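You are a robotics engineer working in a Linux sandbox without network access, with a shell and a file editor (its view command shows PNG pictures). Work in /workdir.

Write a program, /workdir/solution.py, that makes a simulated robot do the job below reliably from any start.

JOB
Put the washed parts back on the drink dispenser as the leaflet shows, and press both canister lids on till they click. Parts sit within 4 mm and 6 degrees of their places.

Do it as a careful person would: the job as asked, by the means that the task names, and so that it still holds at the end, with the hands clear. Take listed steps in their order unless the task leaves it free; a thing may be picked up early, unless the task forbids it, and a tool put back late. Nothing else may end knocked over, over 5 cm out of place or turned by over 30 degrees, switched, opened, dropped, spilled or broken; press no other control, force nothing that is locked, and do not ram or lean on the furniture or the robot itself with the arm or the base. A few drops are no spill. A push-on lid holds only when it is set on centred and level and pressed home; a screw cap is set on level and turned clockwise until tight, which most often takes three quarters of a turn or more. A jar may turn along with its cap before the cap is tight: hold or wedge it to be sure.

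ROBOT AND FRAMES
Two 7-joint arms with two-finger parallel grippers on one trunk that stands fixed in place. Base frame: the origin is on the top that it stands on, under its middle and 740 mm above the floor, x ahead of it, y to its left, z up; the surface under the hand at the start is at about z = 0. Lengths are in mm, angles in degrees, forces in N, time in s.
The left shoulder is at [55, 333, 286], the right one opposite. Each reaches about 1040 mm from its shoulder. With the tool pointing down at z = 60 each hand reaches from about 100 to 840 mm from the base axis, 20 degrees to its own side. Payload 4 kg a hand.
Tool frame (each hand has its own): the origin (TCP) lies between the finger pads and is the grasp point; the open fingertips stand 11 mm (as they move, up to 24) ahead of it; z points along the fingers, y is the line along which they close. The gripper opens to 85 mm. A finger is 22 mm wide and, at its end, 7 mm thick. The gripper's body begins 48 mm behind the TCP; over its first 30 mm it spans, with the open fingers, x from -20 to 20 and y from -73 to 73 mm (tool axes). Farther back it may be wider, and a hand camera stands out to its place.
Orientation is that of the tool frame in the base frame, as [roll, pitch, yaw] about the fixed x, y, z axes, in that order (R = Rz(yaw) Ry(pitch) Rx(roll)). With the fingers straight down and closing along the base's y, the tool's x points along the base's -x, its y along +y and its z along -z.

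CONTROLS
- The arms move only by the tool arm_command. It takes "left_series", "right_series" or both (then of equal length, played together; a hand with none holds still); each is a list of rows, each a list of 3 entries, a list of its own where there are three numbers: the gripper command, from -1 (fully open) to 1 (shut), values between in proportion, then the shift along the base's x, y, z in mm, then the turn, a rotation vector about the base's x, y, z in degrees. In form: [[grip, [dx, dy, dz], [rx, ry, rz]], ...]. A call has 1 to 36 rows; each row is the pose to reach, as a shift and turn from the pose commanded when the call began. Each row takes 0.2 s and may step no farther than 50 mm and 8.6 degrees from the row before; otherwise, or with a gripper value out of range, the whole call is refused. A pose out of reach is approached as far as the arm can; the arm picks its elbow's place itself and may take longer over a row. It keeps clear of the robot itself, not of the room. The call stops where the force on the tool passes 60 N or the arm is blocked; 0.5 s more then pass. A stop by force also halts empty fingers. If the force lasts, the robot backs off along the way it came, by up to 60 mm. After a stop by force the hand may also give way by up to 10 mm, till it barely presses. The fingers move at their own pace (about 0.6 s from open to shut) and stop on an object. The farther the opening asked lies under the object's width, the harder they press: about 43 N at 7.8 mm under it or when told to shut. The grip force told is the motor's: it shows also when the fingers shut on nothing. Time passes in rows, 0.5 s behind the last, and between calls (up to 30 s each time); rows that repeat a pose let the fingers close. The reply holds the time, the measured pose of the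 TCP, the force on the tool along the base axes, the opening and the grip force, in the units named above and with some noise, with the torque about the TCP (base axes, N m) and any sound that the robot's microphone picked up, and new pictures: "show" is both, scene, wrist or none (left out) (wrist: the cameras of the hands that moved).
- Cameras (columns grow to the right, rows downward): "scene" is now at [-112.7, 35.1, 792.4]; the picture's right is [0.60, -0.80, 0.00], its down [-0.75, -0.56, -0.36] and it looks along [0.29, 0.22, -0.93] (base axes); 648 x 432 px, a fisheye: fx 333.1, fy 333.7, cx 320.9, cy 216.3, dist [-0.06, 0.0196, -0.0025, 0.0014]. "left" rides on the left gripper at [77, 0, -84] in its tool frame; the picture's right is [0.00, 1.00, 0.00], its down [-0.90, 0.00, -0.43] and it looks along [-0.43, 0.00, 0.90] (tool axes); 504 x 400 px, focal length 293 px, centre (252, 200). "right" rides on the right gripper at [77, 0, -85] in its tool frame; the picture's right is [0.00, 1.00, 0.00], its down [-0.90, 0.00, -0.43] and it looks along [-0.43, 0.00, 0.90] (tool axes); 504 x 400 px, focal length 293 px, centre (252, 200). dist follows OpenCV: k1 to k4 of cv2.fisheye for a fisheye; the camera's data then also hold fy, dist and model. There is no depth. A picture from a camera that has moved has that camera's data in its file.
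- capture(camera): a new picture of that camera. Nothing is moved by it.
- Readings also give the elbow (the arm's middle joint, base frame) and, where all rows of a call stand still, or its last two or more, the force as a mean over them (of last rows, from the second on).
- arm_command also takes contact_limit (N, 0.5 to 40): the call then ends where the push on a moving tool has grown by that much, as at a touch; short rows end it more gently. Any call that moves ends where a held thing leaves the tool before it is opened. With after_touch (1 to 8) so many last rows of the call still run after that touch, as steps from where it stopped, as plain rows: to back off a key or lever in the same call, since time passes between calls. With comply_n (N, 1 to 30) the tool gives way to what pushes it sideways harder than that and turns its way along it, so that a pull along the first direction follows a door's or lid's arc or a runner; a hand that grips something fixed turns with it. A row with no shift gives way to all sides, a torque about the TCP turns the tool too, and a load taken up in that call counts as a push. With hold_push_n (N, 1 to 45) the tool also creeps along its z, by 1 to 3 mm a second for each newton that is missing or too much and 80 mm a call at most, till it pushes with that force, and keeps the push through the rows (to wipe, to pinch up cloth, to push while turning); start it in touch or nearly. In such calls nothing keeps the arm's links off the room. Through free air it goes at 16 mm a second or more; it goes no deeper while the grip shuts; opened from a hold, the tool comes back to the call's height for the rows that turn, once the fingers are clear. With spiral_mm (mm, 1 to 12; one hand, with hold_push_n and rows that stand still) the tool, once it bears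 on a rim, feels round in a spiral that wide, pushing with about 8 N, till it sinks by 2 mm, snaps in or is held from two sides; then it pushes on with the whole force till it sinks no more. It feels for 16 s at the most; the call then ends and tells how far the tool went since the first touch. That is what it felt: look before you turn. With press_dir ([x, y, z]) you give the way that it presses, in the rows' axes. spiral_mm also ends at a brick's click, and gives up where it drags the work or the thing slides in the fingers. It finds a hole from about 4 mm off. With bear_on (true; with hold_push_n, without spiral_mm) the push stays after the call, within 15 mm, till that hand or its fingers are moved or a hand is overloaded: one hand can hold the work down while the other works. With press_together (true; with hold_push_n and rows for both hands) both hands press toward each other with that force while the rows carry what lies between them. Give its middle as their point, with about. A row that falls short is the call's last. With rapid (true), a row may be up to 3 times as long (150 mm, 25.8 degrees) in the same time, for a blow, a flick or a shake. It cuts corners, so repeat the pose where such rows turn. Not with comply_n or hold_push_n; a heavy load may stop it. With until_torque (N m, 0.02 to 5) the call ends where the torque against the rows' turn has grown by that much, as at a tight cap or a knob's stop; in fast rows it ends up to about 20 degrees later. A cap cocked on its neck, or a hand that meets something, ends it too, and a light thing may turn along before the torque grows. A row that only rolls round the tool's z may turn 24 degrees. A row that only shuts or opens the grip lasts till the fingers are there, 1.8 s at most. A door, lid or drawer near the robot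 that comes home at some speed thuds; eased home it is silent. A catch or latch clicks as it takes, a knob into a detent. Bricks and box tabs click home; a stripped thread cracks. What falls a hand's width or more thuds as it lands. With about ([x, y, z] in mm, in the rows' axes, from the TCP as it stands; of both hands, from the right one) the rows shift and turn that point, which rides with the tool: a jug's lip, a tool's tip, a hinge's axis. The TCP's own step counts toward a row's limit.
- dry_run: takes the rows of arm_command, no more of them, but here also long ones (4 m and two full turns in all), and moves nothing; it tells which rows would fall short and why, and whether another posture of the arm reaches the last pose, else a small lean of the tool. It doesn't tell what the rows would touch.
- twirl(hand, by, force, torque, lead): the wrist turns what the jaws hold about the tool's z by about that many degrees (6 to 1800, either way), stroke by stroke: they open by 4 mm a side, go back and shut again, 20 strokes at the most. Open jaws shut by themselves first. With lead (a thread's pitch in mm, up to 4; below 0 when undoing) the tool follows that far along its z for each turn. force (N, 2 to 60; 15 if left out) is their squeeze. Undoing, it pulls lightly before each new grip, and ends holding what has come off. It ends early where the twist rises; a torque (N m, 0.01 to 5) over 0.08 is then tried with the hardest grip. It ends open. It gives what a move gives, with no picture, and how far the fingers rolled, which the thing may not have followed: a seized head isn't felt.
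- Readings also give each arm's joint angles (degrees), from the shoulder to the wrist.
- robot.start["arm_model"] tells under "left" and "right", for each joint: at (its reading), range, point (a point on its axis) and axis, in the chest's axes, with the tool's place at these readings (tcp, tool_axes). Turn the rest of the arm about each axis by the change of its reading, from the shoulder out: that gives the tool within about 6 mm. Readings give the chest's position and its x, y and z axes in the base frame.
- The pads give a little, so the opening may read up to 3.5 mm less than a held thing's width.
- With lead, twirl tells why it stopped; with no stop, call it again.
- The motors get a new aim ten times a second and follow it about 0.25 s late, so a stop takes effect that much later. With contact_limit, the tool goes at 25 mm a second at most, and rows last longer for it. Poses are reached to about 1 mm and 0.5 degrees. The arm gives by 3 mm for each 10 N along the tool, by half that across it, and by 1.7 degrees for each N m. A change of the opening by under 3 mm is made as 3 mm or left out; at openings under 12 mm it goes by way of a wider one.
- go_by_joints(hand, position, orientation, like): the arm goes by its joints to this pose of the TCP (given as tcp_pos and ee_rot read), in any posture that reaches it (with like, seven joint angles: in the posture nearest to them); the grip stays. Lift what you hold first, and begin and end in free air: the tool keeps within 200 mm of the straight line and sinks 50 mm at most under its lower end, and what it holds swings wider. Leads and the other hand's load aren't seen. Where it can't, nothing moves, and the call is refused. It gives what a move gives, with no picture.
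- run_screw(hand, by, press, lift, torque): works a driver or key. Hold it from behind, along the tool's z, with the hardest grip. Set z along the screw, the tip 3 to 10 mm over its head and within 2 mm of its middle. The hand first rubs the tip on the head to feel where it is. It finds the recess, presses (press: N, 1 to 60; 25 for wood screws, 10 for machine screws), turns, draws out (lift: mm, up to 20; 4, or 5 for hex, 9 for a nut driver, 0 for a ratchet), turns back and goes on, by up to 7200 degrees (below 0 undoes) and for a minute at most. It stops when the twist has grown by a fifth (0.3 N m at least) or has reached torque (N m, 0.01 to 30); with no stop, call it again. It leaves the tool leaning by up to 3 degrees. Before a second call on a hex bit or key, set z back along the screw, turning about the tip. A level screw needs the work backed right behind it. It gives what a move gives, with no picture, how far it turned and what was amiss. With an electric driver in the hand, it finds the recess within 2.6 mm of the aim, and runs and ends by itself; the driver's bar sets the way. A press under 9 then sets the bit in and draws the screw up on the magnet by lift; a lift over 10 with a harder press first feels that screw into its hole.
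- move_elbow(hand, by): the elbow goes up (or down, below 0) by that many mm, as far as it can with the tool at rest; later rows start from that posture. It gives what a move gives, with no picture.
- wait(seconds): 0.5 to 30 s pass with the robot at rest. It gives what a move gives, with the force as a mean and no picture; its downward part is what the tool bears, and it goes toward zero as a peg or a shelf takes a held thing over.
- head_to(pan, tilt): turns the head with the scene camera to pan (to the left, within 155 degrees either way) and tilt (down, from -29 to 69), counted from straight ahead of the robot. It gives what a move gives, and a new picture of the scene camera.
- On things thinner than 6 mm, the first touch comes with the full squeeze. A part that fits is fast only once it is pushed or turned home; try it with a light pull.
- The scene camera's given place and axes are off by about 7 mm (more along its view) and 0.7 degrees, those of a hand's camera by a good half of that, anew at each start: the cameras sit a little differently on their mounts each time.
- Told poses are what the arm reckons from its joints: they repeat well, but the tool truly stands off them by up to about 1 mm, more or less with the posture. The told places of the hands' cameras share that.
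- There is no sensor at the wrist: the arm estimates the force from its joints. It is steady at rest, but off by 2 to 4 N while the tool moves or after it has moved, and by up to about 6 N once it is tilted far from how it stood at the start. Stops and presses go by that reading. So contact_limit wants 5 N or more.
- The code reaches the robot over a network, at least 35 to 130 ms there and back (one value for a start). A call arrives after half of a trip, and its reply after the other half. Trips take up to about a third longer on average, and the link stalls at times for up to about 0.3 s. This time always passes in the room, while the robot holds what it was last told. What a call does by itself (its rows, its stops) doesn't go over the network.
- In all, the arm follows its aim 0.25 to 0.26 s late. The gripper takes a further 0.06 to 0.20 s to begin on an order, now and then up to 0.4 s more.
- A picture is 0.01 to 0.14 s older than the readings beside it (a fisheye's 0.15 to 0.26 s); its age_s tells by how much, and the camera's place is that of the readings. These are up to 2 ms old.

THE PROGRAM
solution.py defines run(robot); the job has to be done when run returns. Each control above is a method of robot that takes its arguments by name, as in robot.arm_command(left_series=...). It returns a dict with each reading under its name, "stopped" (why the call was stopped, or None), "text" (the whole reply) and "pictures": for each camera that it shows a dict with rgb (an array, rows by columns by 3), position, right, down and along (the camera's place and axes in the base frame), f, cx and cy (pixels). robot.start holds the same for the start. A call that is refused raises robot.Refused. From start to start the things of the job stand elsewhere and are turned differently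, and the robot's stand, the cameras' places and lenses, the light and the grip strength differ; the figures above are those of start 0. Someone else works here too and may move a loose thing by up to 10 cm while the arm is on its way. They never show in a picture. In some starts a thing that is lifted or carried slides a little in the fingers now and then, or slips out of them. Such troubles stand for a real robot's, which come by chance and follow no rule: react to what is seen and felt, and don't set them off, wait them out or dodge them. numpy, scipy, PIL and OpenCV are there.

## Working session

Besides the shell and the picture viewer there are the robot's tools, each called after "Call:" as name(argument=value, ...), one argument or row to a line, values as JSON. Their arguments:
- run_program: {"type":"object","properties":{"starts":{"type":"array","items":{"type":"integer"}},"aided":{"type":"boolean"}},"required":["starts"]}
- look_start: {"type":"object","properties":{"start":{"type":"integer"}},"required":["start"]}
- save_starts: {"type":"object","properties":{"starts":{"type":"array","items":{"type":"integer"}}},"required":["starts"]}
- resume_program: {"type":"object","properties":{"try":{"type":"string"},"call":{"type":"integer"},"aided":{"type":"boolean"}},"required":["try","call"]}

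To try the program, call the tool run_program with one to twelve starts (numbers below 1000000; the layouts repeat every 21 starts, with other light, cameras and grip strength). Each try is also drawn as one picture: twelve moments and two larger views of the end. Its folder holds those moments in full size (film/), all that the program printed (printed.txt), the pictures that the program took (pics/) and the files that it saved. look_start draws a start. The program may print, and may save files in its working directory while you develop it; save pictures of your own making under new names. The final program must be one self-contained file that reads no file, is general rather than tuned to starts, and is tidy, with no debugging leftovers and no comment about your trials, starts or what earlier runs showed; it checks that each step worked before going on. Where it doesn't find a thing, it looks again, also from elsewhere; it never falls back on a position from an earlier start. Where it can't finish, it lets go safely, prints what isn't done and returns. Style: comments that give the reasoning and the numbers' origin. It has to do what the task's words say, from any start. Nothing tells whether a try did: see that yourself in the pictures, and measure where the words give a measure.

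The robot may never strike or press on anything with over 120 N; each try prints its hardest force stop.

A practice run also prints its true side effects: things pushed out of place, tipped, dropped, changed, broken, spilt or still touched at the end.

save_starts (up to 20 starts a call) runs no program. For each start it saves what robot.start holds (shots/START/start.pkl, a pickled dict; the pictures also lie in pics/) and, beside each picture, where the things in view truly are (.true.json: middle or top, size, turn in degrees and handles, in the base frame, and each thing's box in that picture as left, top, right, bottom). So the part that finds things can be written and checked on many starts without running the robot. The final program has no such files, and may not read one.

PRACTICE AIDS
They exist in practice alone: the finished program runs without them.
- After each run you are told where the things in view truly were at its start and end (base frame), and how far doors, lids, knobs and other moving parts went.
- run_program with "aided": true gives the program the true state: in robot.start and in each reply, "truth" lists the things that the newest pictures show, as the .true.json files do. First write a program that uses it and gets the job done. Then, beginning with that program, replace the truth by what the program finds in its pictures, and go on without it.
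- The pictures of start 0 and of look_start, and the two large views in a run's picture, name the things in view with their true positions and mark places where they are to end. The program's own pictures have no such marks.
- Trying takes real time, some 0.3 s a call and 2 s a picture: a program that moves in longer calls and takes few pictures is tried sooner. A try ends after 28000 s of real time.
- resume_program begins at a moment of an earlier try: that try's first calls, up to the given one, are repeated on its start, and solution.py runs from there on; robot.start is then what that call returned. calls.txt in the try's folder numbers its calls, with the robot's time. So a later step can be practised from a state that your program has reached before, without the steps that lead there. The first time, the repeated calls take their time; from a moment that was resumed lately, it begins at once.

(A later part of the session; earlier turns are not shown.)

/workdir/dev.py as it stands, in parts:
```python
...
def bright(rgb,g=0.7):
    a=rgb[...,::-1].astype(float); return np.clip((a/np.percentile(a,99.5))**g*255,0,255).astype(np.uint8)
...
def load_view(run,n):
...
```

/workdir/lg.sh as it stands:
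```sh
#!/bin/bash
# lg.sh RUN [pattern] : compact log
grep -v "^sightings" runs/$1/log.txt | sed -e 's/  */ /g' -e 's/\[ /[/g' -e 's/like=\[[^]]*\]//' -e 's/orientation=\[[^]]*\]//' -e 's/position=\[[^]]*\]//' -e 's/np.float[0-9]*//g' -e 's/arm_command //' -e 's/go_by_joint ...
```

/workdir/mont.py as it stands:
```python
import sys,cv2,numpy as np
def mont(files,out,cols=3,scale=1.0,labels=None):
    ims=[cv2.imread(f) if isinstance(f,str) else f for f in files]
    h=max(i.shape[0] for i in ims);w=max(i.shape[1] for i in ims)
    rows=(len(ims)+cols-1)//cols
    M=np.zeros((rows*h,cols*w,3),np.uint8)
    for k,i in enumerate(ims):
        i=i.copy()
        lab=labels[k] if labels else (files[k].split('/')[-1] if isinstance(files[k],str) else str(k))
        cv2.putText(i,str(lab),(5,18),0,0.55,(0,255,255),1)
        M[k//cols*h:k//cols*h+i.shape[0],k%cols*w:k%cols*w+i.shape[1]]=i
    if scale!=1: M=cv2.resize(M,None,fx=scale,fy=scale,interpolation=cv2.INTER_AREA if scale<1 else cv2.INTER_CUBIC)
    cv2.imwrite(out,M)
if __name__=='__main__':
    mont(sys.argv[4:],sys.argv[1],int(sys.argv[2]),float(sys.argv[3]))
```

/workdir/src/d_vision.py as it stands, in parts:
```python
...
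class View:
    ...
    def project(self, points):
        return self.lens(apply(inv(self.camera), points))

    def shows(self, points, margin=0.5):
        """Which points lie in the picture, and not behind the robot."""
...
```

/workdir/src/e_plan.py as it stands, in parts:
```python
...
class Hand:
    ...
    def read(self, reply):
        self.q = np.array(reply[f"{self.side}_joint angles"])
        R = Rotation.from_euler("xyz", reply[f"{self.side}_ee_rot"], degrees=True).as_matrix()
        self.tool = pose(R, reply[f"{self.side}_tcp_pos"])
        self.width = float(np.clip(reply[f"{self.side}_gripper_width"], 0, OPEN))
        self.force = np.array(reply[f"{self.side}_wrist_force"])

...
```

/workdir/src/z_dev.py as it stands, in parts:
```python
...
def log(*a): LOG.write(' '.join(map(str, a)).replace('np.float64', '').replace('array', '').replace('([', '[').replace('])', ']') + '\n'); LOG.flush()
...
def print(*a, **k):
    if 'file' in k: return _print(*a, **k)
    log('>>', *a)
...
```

```bash
cd /workdir; cat src/d_vision.py
```

```text
# ---------------------------------------------------------------------------------- seeing

def sample(image, pixels):
    """The image's values at pixel places given in a 2-D array of them; zero outside the image."""
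    return cv2.remap(image, np.ascontiguousarray(pixels, np.float32), None, cv2.INTER_LINEAR)


def blur(image, sigma):
    return cv2.GaussianBlur(image, (0, 0), sigma)


class Mount:
    """How a camera truly sits, as a pose in the frame that the robot tells for it."""

    def __init__(self):
        self.T = np.eye(4)


def told_pose(picture):
    axes = np.array([picture["right"], picture["down"], picture["along"]]).T
    return pose(Rotation.from_matrix(axes).as_matrix(), picture["position"])


class View:
    """One picture, with its camera and what of the robot may stand in front: balls, and the finger pads."""

    def __init__(self, picture, told, mount, balls, fingers=()):
        self.told, self.mount, self.dist = told, mount, picture.get("dist")
        self.focal = np.array([picture["f"], picture.get("fy") or picture["f"]])
        self.centre = np.array([picture["cx"], picture["cy"]]) - 0.5
        self.balls = balls[norm(balls[:, :3] - self.told[:3, 3], axis=1) > balls[:, 3] + 32]  # not its own housing
        self.fingers = fingers
        # The square root evens out edges in light and in shade.
        rgb = picture["rgb"].astype(np.float32)
        self.tone = np.sqrt(blur(rgb, 0.7) / np.float32(np.percentile(rgb, 90) + 1) + 0.02)
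        # Edge directions as (cos, sin) of the doubled angle, about 1 long on any clear edge. Slow
        # ramps, as at shadows, are taken out first; the camera's grain sets what counts as clear.
        gx, gy = cv2.Sobel(self.tone, -1, 1, 0, scale=1 / 8), cv2.Sobel(self.tone, -1, 0, 1, scale=1 / 8)
        xx, xy, yy = (blur((a * b).sum(2), 0.6) for a, b in ((gx, gx), (gx, gy), (gy, gy)))
        self.grain = float(np.sqrt(np.percentile(xx + yy, 35)))
        crisp = np.maximum((gx * (gx - blur(gx, 3)) + gy * (gy - blur(gy, 3))).sum(2), 0)
        strongest = cv2.dilate(crisp, np.ones((5, 5))) + (3 * self.grain + 0.004) ** 2
        strength = np.sqrt(crisp / strongest) * crisp / (crisp + (2 * self.grain) ** 2)
        self.lines = np.dstack([xx - yy, 2 * xy]) * (strength / (xx + yy + 1e-9))[..., None]
        # Colour, free of the camera's cast: the bulk of any picture is the grey counter.
        log = np.log(blur(rgb, 1.0) + 4)
        light = log[log[..., 1] > np.percentile(log[..., 1], 40)]
        self.colour = log - np.median(light, 0)

    @property
    def camera(self):
        return self.told @ self.mount.T

    @property
    def eye(self):
        return self.camera[:3, 3]

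    def lens(self, points):
        """Pixels of points given in the camera's frame."""
        if self.dist is None:
            return points[..., :2] / np.maximum(points[..., 2:], 1) * self.focal + self.centre
        aside = norm(points[..., :2], axis=-1, keepdims=True) + 1e-9
        angle = np.arctan2(aside, points[..., 2:])
        angle = angle * np.polyval([*self.dist[::-1], 1], angle ** 2)
        return points[..., :2] / aside * angle * self.focal + self.centre

    def project(self, points):
        return self.lens(apply(inv(self.camera), points))

    def shows(self, points, margin=0.5):
        """Which points lie in the picture, and not behind the robot."""
        shown = (np.abs(self.project(points) - self.centre) < self.centre - 4).all(-1)
        ray, to_ball = points[shown] - self.eye, self.balls[:, :3] - self.eye
        length = norm(ray, axis=1, keepdims=True)
        along = (ray / length) @ to_ball.T
        reach = self.balls[:, 3] + margin
        behind = ((to_ball ** 2).sum(1) - along ** 2 < reach ** 2) & (along > 0) & (along < length + self.balls[:, 3])
        shown[shown] = ~behind.any(1)
        return shown

    def trace(self, T, points, tangents):
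        """Pixels, normals and pixels per mm along the edge, for edge points of a thing at pose T."""
        local = inv(self.camera) @ T
        pixels = self.lens(apply(local, points))
        along = self.lens(apply(local, points + tangents)) - pixels
        scale = norm(along, axis=-1) + 1e-9
        return pixels, along[..., ::-1] * [1, -1] / scale[..., None], scale

    def edges(self, thing, others=()):
        """The thing's edge points and tangents that this picture can show, and their share of all."""
        points, tangents = thing.shape.edges(apply(inv(thing.T), self.eye)[0])
        world = apply(thing.T, points)
        shown = self.shows(world)
        for other in (*others, *self.fingers):
            if other is not thing and shown.any():
                into = inv(other.T)
                shown[shown] = ~other.shape.hides(apply(into, world[shown]), apply(into, self.eye)[0], 0.5)
        return points[shown], tangents[shown], shown.mean()

    def match(self, pixels, normals, tolerance):
        """How far along each normal the best edge lies, preferring near ones, and how clear it is."""
        reach = int(2.5 * tolerance + 2)
        offsets = np.arange(-reach, reach + 0.1, 0.5)
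        across = pixels[:, None] + offsets[:, None] * normals[:, None]
        profile = sum(sample(self.tone, across + k * normals[:, None, ::-1] * [1, -1]) for k in (-1.5, 0, 1.5)) / 3
        slope = norm(profile[:, 2:] - profile[:, :-2], axis=2)
        before, here, after = slope[:, :-2], slope[:, 1:-1], slope[:, 2:]
        clear = here ** 2 / (here ** 2 + (3 * self.grain + 0.012) ** 2)
        worth = clear * (here >= after) * (here > before) * np.exp(-0.5 * (offsets[2:-2] / tolerance) ** 2)
        best = np.arange(len(pixels)), worth.argmax(1)
        fine = 0.25 * (before[best] - after[best]) / np.minimum(before[best] - 2 * here[best] + after[best], -1e-6)
        return offsets[2:-2][best[1]] + np.clip(fine, -0.25, 0.25), clear[best] * (worth[best] > 0.01)

    def agreement(self, thing, others):
        """For each bit of edge that can show: how well the picture bears it out (up to 1), and its pixels."""
        points, tangents, share = self.edges(thing, others)
        if len(points) < 12:
            return np.zeros(1), np.ones(1), 0
        pixels, normals, scale = self.trace(thing.T, points, tangents)
        return (sample(self.lines, pixels[None])[0] * doubled(normals)).sum(1), scale * thing.shape.step, share

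    def support(self, thing, others=()):
        """How well the picture bears the thing's edges out on average, and what share of them it could show."""
        agreement, lengths, share = self.agreement(thing, others)
        return np.average(agreement, weights=lengths), share

    def evidence(self, thing, others=()):
        """The pixels of edge that are borne out, less what a fit finds by chance."""
        agreement, lengths, _ = self.agreement(thing, others)
        return (agreement - 0.15) @ lengths

    def has_colour(self, thing, others=()):
        """Whether the picture has the colour of the thing's kind just inside its edges."""
        raised = thing.T[2, 3] > 10  # on the dispenser, pale parts take on the tints round them, others a little
        if raised and thing.kind.colour is PALE:
            return True
        inside = 0.8 * self.edges(thing, others)[0] + 0.2 * thing.shape.middle
        red, green, blue = sample(self.colour, self.project(apply(thing.T, inside))[None])[0].T
        tint = np.median([green, red - green, blue - green], axis=1)
        low, high = thing.kind.colour
        return (low - 0.1 * raised < tint).all() and (tint < high + 0.1 * raised).all()


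def doubled(normals):
    x, y = normals[..., 0], normals[..., 1]
    return np.stack([x * x - y * y, 2 * x * y], -1)


def fit(sights, freedom, tolerances, others=()):
    """Moves things and mounts till the models' edges lie on the pictures' (Gauss-Newton).

    sights: pairs of a thing and a view. freedom: for each body that may move, how far it is likely to
    be off, as three shifts and three turns in its own frame. tolerances: pixels, one for each round.
    """
    if not sights:
        return
    bodies = list(freedom)
    starts = [body.T for body in bodies]
    stiffness = 1 / (np.concatenate([freedom[body] for body in bodies]) + 1e-3) ** 2
    x = np.zeros(len(stiffness))
    for turn, tolerance in enumerate(tolerances):
        if turn % 3 == 0:
            shown = [view.edges(thing, others) for thing, view in sights]
        H, g = np.diag(stiffness), -stiffness * x
        for (thing, view), (points, tangents, _) in zip(sights, shown):
            if len(points) < 8:
                continue
            pixels, normals, scale = view.trace(thing.T, points, tangents)
            gap, weight = view.match(pixels, normals, tolerance)
            weight = weight / (1 + (2 * gap / tolerance) ** 2) * np.minimum(scale * thing.shape.step / 10, 1)
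            local = inv(view.camera) @ thing.T
            seen = apply(local, points)
            rate = np.stack([((view.lens(seen + step) - pixels) * normals).sum(1) for step in np.eye(3) / 10], 1) * 10
            J = np.zeros((len(points), len(x)))
            for body, lever, push in ((thing, points, rate @ local[:3, :3]), (view.mount, seen, -rate)):
                if body in freedom:
                    i = 6 * bodies.index(body)
                    J[:, i:i + 6] = np.c_[push, np.radians(np.cross(lever, push))]
            H += J.T @ (J * weight[:, None])
            g += J.T @ (weight * gap)
        x += np.linalg.solve(H, g)
        for body, start, six in zip(bodies, starts, x.reshape(-1, 6)):
            body.T = start @ nudge(six)


def settle(thing, views, others):
    """Takes one of the poses that a thing is easily mistaken for, if the pictures clearly speak for it."""
    others = [other for other in others if other is not thing]
    for T in [thing.T @ mistake for mistake in thing.kind.mistakes]:
        rival = Thing(thing.kind, T)
        fit([(rival, view) for view in views], {rival: [2, 2, 0, 0, 0, 1]}, [3, 2, 1.5], others)
        if sum(view.evidence(rival, others) - view.evidence(thing, others) for view in views) > 10:
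            thing.T = rival.T


def locate(view, thing, others, freedom, surprises):
    """Fits a thing where it is expected, unless the picture clearly speaks for one of some surprises.

    surprises: triples of the poses to try, the freedom to fit them with, and the support they must gain.
    """
    points, tangents, _ = view.edges(thing, others)
    _, normals, scale = view.trace(thing.T, points, tangents)
    lines, trials = blur(view.lines, 2.5), [(thing.T, freedom, 0)]
    for poses, loose, handicap in surprises if len(points) > 12 else ():
        pixels = view.project(apply(poses, points))
        scores = (sample(lines, pixels) * doubled(normals)).sum(2) @ scale
        for _ in range(min(4, len(poses) // 4)):  # the best few that look different
            best = scores.argmax()
            trials.append((poses[best], loose, handicap))
            scores[norm(pixels - pixels[best], axis=2).mean(1) < 4] = -np.inf
    results = []
    for T, loose, handicap in trials:
        thing.T = T
        fit([(thing, view)], {thing: loose}, [5, 3, 2, 2, 1.5, 1.5], others)
        results.append((view.support(thing, others)[0] - handicap, thing.T))
    thing.T = max(results, key=lambda result: result[0])[1]


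def candidates(view, shape, rest, yaws, centre, reach, cell, count):
    """The likeliest poses of a shape that rests in a given way, within a square on the counter.

    A level slice of the room looks the same wherever a thing stands in it. So the picture's edge
    directions are laid out on a grid for each height, and each edge point of the model, at each yaw,
    adds one shifted window of these grids to the score of all places at once.
    """
    half = int(reach / cell)
    rim = int(norm(np.abs(shape.middle) + shape.half) / cell) + int(norm(rest[:2, 3]) / cell) + 2
    ticks = np.arange(-half - rim, half + rim + 1) * cell
    grid = np.stack(np.meshgrid(centre[0] + ticks, centre[1] + ticks, [0], indexing="ij"), -1)[:, :, 0]
    spread = max(0.6, 0.6 * cell * view.focal[0] / norm(view.eye - [*centre, 0]))
    lines, slices, scores = blur(view.lines, spread), {}, []
    for yaw in yaws:
        T = at(*centre, 0, yaw) @ rest
        points, tangents = shape.edges(apply(inv(T), view.eye)[0])
        points, tangents = (part[::len(points) // 120 + 1] for part in (points, tangents))
        _, normals, scale = view.trace(T, points, tangents)
        cells = np.round((apply(T, points) - [*centre, 0]) / cell).astype(int) + [rim, rim, 0]
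        score = np.zeros((2 * half + 1, 2 * half + 1), np.float32)
        for (i, j, level), weights in zip(cells, doubled(normals) * scale[:, None] / scale.sum()):
            if level not in slices:
                slices[level] = cv2.split(sample(lines, view.project(grid + [0, 0, level * cell])))
            for layer, weight in zip(slices[level], weights):
                cv2.scaleAdd(layer[i:i + len(score), j:j + len(score)], weight, score, score)
        scores.append(score)
    best = np.max(scores, 0)
    peaks = np.argwhere(best == cv2.dilate(best, np.ones((7, 7))))
    peaks = peaks[np.argsort(-best[tuple(peaks.T)])[:count]]
    return [(best[i, j], at(*grid[i + rim, j + rim], yaws[np.argmax([s[i, j] for s in scores])]) @ rest)
            for i, j in peaks]
```

```bash
cd /workdir; for d in runs/0{2,3,4}*_start*; do if [ -f $d/printed.txt ]; then f=$d/log.txt; [ -f $f ] || f=$d/printed.txt; if ! grep -q "FORCED" $f; then s=$(grep -h "slipped\|Not done" $f | tr '\n' ';' | cut -c1-170); [ -n "$s" ] && echo "$(basename $d): $s"; fi; fi; done; ls runs | cut -c1-3 | uniq -c | tr '\n' ' '; head -c 1200 runs/042_start130/calls.txt
```

```text
021_start15: >> the steam hood slipped out;
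021_start4: >> the cup grid slipped out;>> the canister lid slipped out;
022_start21: >> the cup grid slipped out;>> the steam hood slipped out;
022_start28: >> Not done: cup grid, bowl bridge, mixing funnel, mixing funnel, steam hood, steam hood, cocoa canister, malt canister, powder rotor, powder rotor, canister lid, caniste
022_start32: >> the drip pan slipped out;>> the drip pan slipped out;>> the cocoa canister slipped out;
022_start34: >> Not done: cup grid, bowl bridge, mixing funnel, mixing funnel, steam hood, steam hood, cocoa canister, malt canister, powder rotor, powder rotor, canister lid, caniste
022_start37: >> the canister lid slipped out;>> the canister lid slipped out;
024_start22: >> the drip pan slipped out;>> Not done: drip pan, cup grid, bowl bridge, mixing funnel, mixing funnel, steam hood, steam hood, cocoa canister, malt canister, powder roto
024_start25: >> the cocoa canister slipped out;
024_start27: >> Not done: cocoa canister, malt canister, powder rotor, powder rotor, canister lid, canister lid;
024_start28: >> the cocoa canister slipped out;>> the cocoa canister slipped out;
024_start29: >> the powder rotor slipped out;>> the canister lid slipped out;>> the canister lid slipped out;>> the canister lid slipped out;
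024_start30: >> the bowl bridge slipped out;
025_start35: >> the drip pan slipped out;>> Not done: drip pan, cup grid, bowl bridge, mixing funnel, mixing funnel, steam hood, steam hood, cocoa canister, malt canister, powder roto
025_start36: >> the powder rotor slipped out;>> the powder rotor slipped out;
025_start39: >> the cup grid slipped out;>> the canister lid slipped out;
026_start35: >> the steam hood slipped out;>> the steam hood slipped out;
026_start41: >> the cup grid slipped out;
026_start42: >> the malt canister slipped out;>> the malt canister slipped out;>> Not done: malt canister, powder rotor, powder rotor, canister lid, canister lid;
026_start45: >> the cocoa canister slipped out;>> the canister lid slipped out;
030_start61: >> the canister lid slipped out;
030_start63: >> the malt canister slipped out;
030_start64: >> the canister lid slipped out;
030_start66: >> the cup grid slipped out;
031_start101: the cocoa canister slipped out;
031_start102: the cocoa canister slipped out;
031_start104: the mixing funnel slipped out;the cocoa canister slipped out;
031_start108: the powder rotor slipped out;
032_start110: the powder rotor slipped out;
032_start111: the cup grid slipped out;the canister lid slipped out;
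032_start113: the canister lid slipped out;
032_start114: the cup grid slipped out;
032_start116: the cocoa canister slipped out;the canister lid slipped out;
032_start117: the drip pan slipped out over its seat;Not done: cup grid, bowl bridge, mixing funnel, mixing funnel, steam hood, steam hood, cocoa canister, malt canister, powder rotor,
032_start120: the bowl bridge slipped out;the powder rotor slipped out;
036_start135: the canister lid slipped out over its seat;the canister lid slipped out;
036_start137: the steam hood slipped out;Not done: steam hood, cocoa canister, malt canister, powder rotor, powder rotor, canister lid, canister lid;
036_start139: the drip pan slipped out;
036_start142: the powder rotor slipped out;
037_start145: the steam hood slipped out;
037_start149: the mixing funnel slipped out;
037_start153: the powder rotor slipped out;Not done: powder rotor, canister lid, canister lid;
042_start123: the canister lid slipped out;
042_start128: Not done: steam hood, cocoa canister, malt canister, powder rotor, powder rotor, canister lid, canister lid;
042_start129: the drip pan slipped out over its seat;
042_start130: the bowl bridge slipped out;
      1 002       1 004       1 005       1 006       1 007       1 008       1 009       2 010       1 011       1 012       1 013       1 014       1 015       1 016       2 017       4 018       1 019       1 020       4 021       8 022       1 023       8 024       8 025       8 026       6 027       4 028       3 029      10 030      10 031      11 032       1 033       1 034       1 035      12 036      12 037       4 038       4 039       4 040       2 041      12 042       1 043      10 044 1 18.1 s go_by_joints
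2 20.5 s go_by_joints
3 20.6 s capture
4 28.3 s go_by_joints
5 28.5 s capture
6 33.8 s go_by_joints
7 34.0 s capture
8 40.5 s go_by_joints
9 40.7 s capture
10 46.1 s arm_command
11 49.9 s go_by_joints
12 50.1 s capture
13 53.1 s go_by_joints
14 55.5 s go_by_joints
15 57.5 s go_by_joints
16 59.5 s go_by_joints
17 61.1 s arm_command
18 61.3 s capture
19 66.2 s arm_command
20 66.3 s capture
21 68.0 s arm_command
22 68.1 s capture
23 70.0 s arm_command
24 72.7 s arm_command
25 74.8 s go_by_joints
26 76.8 s go_by_joints
27 79.0 s go_by_joints
28 79.2 s capture
29 82.7 s arm_command
30 82.8 s capture
31 88.0 s arm_command
32 88.2 s capture
33 89.5 s arm_command
34 89.6 s capture
35 92.0 s arm_command
36 92.2 s capture
37 94.1 s arm_command
38 97.7 s arm_command
39 97.9 s capture
40 101.3 s go_by_joints
41 103.7 s go_by_joints
42 105.5 s go_by_joints
43 107.2 s arm_command
44 107.4 s capture
45 112.5 s arm_command
46 112.6 s capture
47 114.3 s arm_command
48 114.5 s capture
49 116.4 s arm_command
50 119.0 s arm_command
51 120.9 s go_by_joints
52 123.0 s go_by_joints
53 125.8 s go_by_joints
54 125.9 s capture
55 133.1 s arm_command
56 133.3 s capture
57 134.9 s arm_co
```

```bash
cd /workdir; python3 - <<'E'
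import glob,re,os
for f in sorted(glob.glob('runs/0[23]*_start*/log.txt')):
    L=open(f).read().split('\n')
    if any('FORCED' in l for l in L): continue
    for i,l in enumerate(L):
        if 'slipped out' in l and 'over its seat' not in l:
            prev=[x for x in L[:i] if x.startswith('  #')]
            mv=[x for x in prev if '->' in x]
            # number of moves since the grasp
            k=0
            for x in mv[::-1]:
                if re.search(r'rows to 1.00 \[ ?0\. +0\. +0\.\]',x): break
                k+=1
            x=mv[-1]
            print(f.split('/')[1],l[7:-12].ljust(16),k,'J' if 'go_by' in x else 'rows',re.sub(r'\s+',' ',re.search(r'-> (\[.*?\])',x).group(1)), 'thud' if 'thud' in ' '.join(prev[-2:]) else '')
E
cat /tmp/z_soak.py
```

```text
021_start15 steam hood       1 rows [283.6 982.3 106.7] 
021_start4 cup grid         1 rows [298.7 337.3 103.2] 
021_start4 canister lid     3 J [459.1 327.3 262.3] thud
022_start21 cup grid         4 J [349.5 94.1 258.5] 
022_start21 steam hood       1 rows [231. 830. 336.9] thud
022_start32 drip pan         2 J [249. 186.3 156.8] thud
022_start32 drip pan         10 rows [218.9 646. 226.6] thud
022_start32 cocoa canister   1 rows [291.9 820.4 142.3] 
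022_start37 canister lid     2 J [424. 469.7 341.1] thud
022_start37 canister lid     2 J [437.3 473.5 241.5] thud
024_start22 drip pan         15 rows [588.7 222.1 71.9] 
024_start25 cocoa canister   2 J [152. 772.5 263.5] thud
024_start28 cocoa canister   2 J [293.8 805.4 255. ] thud
024_start28 cocoa canister   1 rows [290.1 812.3 168.8] 
024_start29 powder rotor     2 J [273.8 828.5 195.9] thud
024_start29 canister lid     2 J [461.3 219.5 144.8] thud
024_start29 canister lid     2 J [458.7 215.4 148.2] thud
024_start29 canister lid     4 J [435.6 481.7 326. ] thud
024_start30 bowl bridge      1 rows [343.3 190. 81.7] 
025_start35 drip pan         7 rows [220.1 346. 124.5] 
025_start36 powder rotor     1 rows [110.7 809.6 134.7] 
025_start36 powder rotor     1 rows [108.2 811. 178.9] 
025_start39 cup grid         1 rows [362.1 60.4 151.2] 
025_start39 canister lid     2 J [309. 154.5 271.4] thud
026_start35 steam hood       2 J [366.8 849. 346.5] thud
026_start35 steam hood       1 rows [363. 848.4 145.9] thud
026_start41 cup grid         1 rows [150.4 44.1 126.4] 
026_start42 malt canister    1 rows [205.7 514.2 141.7] 
026_start42 malt canister    4 J [548.2 312.3 253. ] thud
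026_start45 cocoa canister   1 rows [288. 809.5 173.4] 
026_start45 canister lid     3 J [220. 82.9 183.2] thud
030_start61 canister lid     2 J [425.5 180.2 235.2] thud
030_start63 malt canister    1 rows [205.7 513.9 207.5] 
030_start64 canister lid     4 J [468.4 -63.7 325.3] thud
030_start66 cup grid         1 rows [330.4 378. 113.2] 

# dev only: parts are let go at random points of their routes, while moving
RNG = np.random.default_rng()
SOAK = dict(n=-1, when=set(RNG.choice(13, 4, replace=False).tolist()), armed=False)
_step = Job.step
def step(self, kind, seat):
    SOAK['n'] += 1; SOAK['armed'] = SOAK['n'] in SOAK['when']
    return _step(self, kind, seat)
Job.step = step
_follow = Body.follow
def follow(self, hand, path):
    if hand.load and SOAK['armed']:
        SOAK['armed'] = False
        qs = np.concatenate([sweep(a, b, 25)[1:] for a, b in zip([hand.q, *path], path)])
        legs = np.concatenate([[k] * (len(sweep(a, b, 25)) - 1) for k, (a, b) in enumerate(zip([hand.q, *path], path))])
        i = int(RNG.uniform(0, 1) * max(len(qs) - 4, 0))
        _follow(self, hand, [*path[:legs[i]], qs[i]])
        log('>> FORCED DROP', hand.load.kind.name, (inv(self.room.dispenser.T) @ hand.tool @ hand.load.T)[:3, 3])
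        hand.opening = min(hand.grasped + 14, OPEN); tools = hand.arm.forward(qs[i:i + 4])[0]
        try: self.rows(hand, [*tools, tools[-1], tools[-1]])
        except self.robot.Refused: self.rows(hand, [hand.tool] * 4)
        self.grip(hand, 0)
    return _follow(self, hand, path)
Body.follow = follow
```

```bash
cd /workdir; python3 - <<'E'
from dev import *
import glob
ims=[];L=[]
for s,name in ((211,'canister'),(212,'pan'),(213,'funnel'),(215,'hood'),(216,'hood'),(218,'bridge')):
    log=open(f'runs/044_start{s}/log.txt').read().split('\n')
    last=max(i for i,l in enumerate(log) if 'FORCED' in l); print(s,log[last])
    ns=[int(l.split()[1]) for l in log[last:] if l.startswith('  view')]
    nm=log[last].split('DROP ')[1].split(' [')[0]
    best=None
    for n in ns[:14]:
        v=load_view(f'044_start{s}',n)
        for t in v.truth or []:
            if t['name']==nm and (t['tilt']>15 or s==216 and abs(t['centre'][1]-618)<30):
                c=np.array(t['centre'])[None]
                if v.shows(c,10)[0]:
                    d=norm(v.eye-c[0])
                    if best is None or d<best[0]: best=(d,n,v,t)
    if best:
        d,n,v,t=best; u=v.project(np.array(t['centre'])[None])[0].astype(int)
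        im=np.pad(bright(v.rgb),((90,90),(90,90),(0,0)))[u[1]:u[1]+180,u[0]:u[0]+180]
        ims.append(cv2.resize(im,None,fx=2.5,fy=2.5,interpolation=cv2.INTER_CUBIC)); L.append(f'{s} {n} tilt {t["tilt"]}'); print('  ',t)
mont(ims,'v/m.png',3,1.0,L)
E
```

```text
211 >> FORCED DROP cocoa canister [-113.7    6.3  232. ]
   {'name': 'cocoa canister', 'centre': [179.0, -232.0, 69.0], 'size': [58.0, 138.0, 90.0], 'yaw': -93.0, 'tilt': 90, 'foot_top_z': [0.0, 138.0]}
212 >> FORCED DROP drip pan [141.3 -45.3 217.1]
   {'name': 'drip pan', 'centre': [202.0, 206.0, 54.0], 'size': [172.0, 102.0, 24.0], 'yaw': 6.0, 'tilt': 72, 'foot_top_z': [0.0, 107.0]}
213 >> FORCED DROP mixing funnel [-153.5  -22.4  180.9]
   {'name': 'mixing funnel', 'centre': [335.0, 804.0, 93.0], 'size': [54.0, 54.0, 46.0], 'yaw': 92.0, 'tilt': 132, 'foot_top_z': [57.0, 129.0]}
215 >> FORCED DROP steam hood [-266.   -26.7  165.9]
   {'name': 'steam hood', 'centre': [225.0, 567.0, 27.0], 'size': [54.0, 54.0, 20.0], 'yaw': 2.0, 'tilt': 90, 'foot_top_z': [-9.0, 63.0]}
216 >> FORCED DROP steam hood [-202.5   14.1  169.4]
   {'name': 'steam hood', 'centre': [245.0, 597.0, 20.0], 'size': [54.0, 54.0, 20.0], 'yaw': 155.0, 'tilt': 152, 'foot_top_z': [-3.0, 44.0]}
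218 >> FORCED DROP bowl bridge [-21.4 -78.1 197.4]
```

View /workdir/v/m.png

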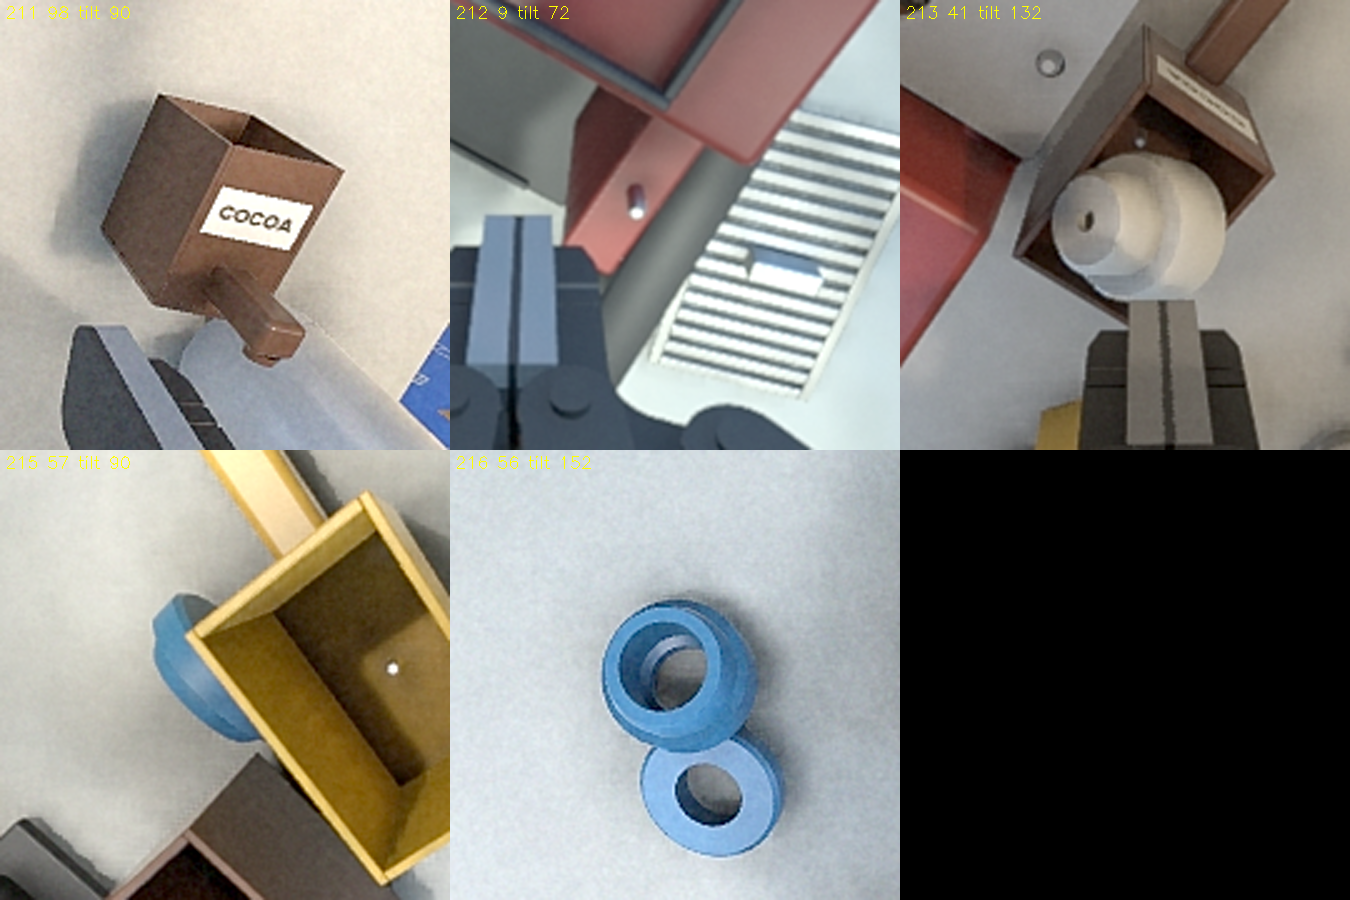

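```bash
cd /workdir; ./lg.sh 044_start211 | tac | awk '{print} /FORCED DROP/{exit}' | tac | grep -v "^ view\|capture" | cut -c1-210 | grep -v "J " | head -60; ./lg.sh 044_start218 | tac | awk '{print} /FORCED DROP/{exit}' | tac | grep -v "^ view\|capture" | cut -c1-210 | grep -v " #" | head -30
```

```text
>> FORCED DROP cocoa canister [-113.7 6.3 232. ]
 #251 714s left 6 rows to 0.61 [27.5 17.2 -11.4] [0.2 -0.2 1.2] -> [361.9 -97.2 312.7] q [55. 30. 1. 65. -0. 85. 128.] w 16.8 F [-2.4 0.8 -2.1] heard: thud
 #252 715s left 4 rows to 1.00 [0. 0. 0.] [0. 0. 0.] -> [361.8 -97.1 313.2] q [55. 30. 1. 65. -0. 85. 128.] w 0.0 F [-1.6 0.8 -2.1] 
 #253 716s wait seconds=0.5 
>> the cocoa canister slipped out
 #256 720s left 4 rows to -1.00 [0. 0. 0.] [0. 0. 0.] -> [236.6 -17.4 390.2] q [62. 10. -1. 80. 0. 90. 144.] w 85.2 F [-0.9 1.4 -0.9] 
fallen 61.4s 0.28 ([412.7, -72.5, 146.4], [-0.0, 1.0, -0.0], ([206.7, 160.9, 146.4, -125.8], 90))
>> no grasp takes the cocoa canister to its place
>> no grasp takes the cocoa canister to its place
fallen 100.7s 0.26 ([410.9, -69.2, 148.1], [0.02, 1.0, -0.02], ([204.9, 164.2, 148.1, 125.2], 90))
>> no grasp takes the cocoa canister to its place
fallen 53.5s 0.27 ([379.9, -85. , 168.4], [-0.01, 1.0, 0.04], ([174. , 148.4, 168.4, -67.8], 90))
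PLAN 0.5s ('left', 'cocoa canister', 38, [0. , 20. , 88.3], [-0.0, -0.59, -0.81], [14.9, 25.9, 0. , 126.9, -82.5, 49.5, -35.4], [23.9, 16.9, 0. , 109.1, -46.3, 48. , 96.1])
 #266 1139s left 4 rows to -0.74 [0. 0. 0.] [0. 0. 0.] -> [378.9 2.4 318.7] q [17. 10. 3. 117. -64. 58. -66.] w 74.4 F [-1.9 0.8 1.8] 
 #268 1141s left 1 rows to -0.74 [0.1 -0.1 -0.4] [0. 0.2 -0. ] -> [378.9 2.4 317.6] q [17. 11. 3. 117. -64. 58. -66.] w 74.4 F [-2.2 0.6 1. ] 
>> the cocoa canister is not where it was
fallen 74.9s 0.0 None
 #275 1240s left 4 rows to -1.00 [0. 0. 0.] [0. 0. 0.] -> [349.6 69.4 390.1] q [43. 10. 2. 80. -0. 90. -144.] w 85.2 F [-1.1 1.3 -0.7] 
fallen 73.6s 0.0 None
fallen 63.7s 0.0 None
fallen 48.5s 0.0 None
fallen 48.8s 0.0 None
>> the cocoa canister is not to be seen
>> Not done: cocoa canister, malt canister, powder rotor, powder rotor, canister lid, canister lid
>> FORCED DROP bowl bridge [-21.4 -78.1 197.4]
>> the bowl bridge slipped out
fallen 19.0s 0.0 None
fallen 10.7s 0.0 None
fallen 18.9s 0.0 None
fallen 26.0s 0.0 None
fallen 23.9s 0.0 None
>> the bowl bridge is not to be seen
>> Not done: bowl bridge, mixing funnel, mixing funnel, steam hood, steam hood, cocoa canister, malt canister, powder rotor, powder rotor, canister lid, canister lid
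```

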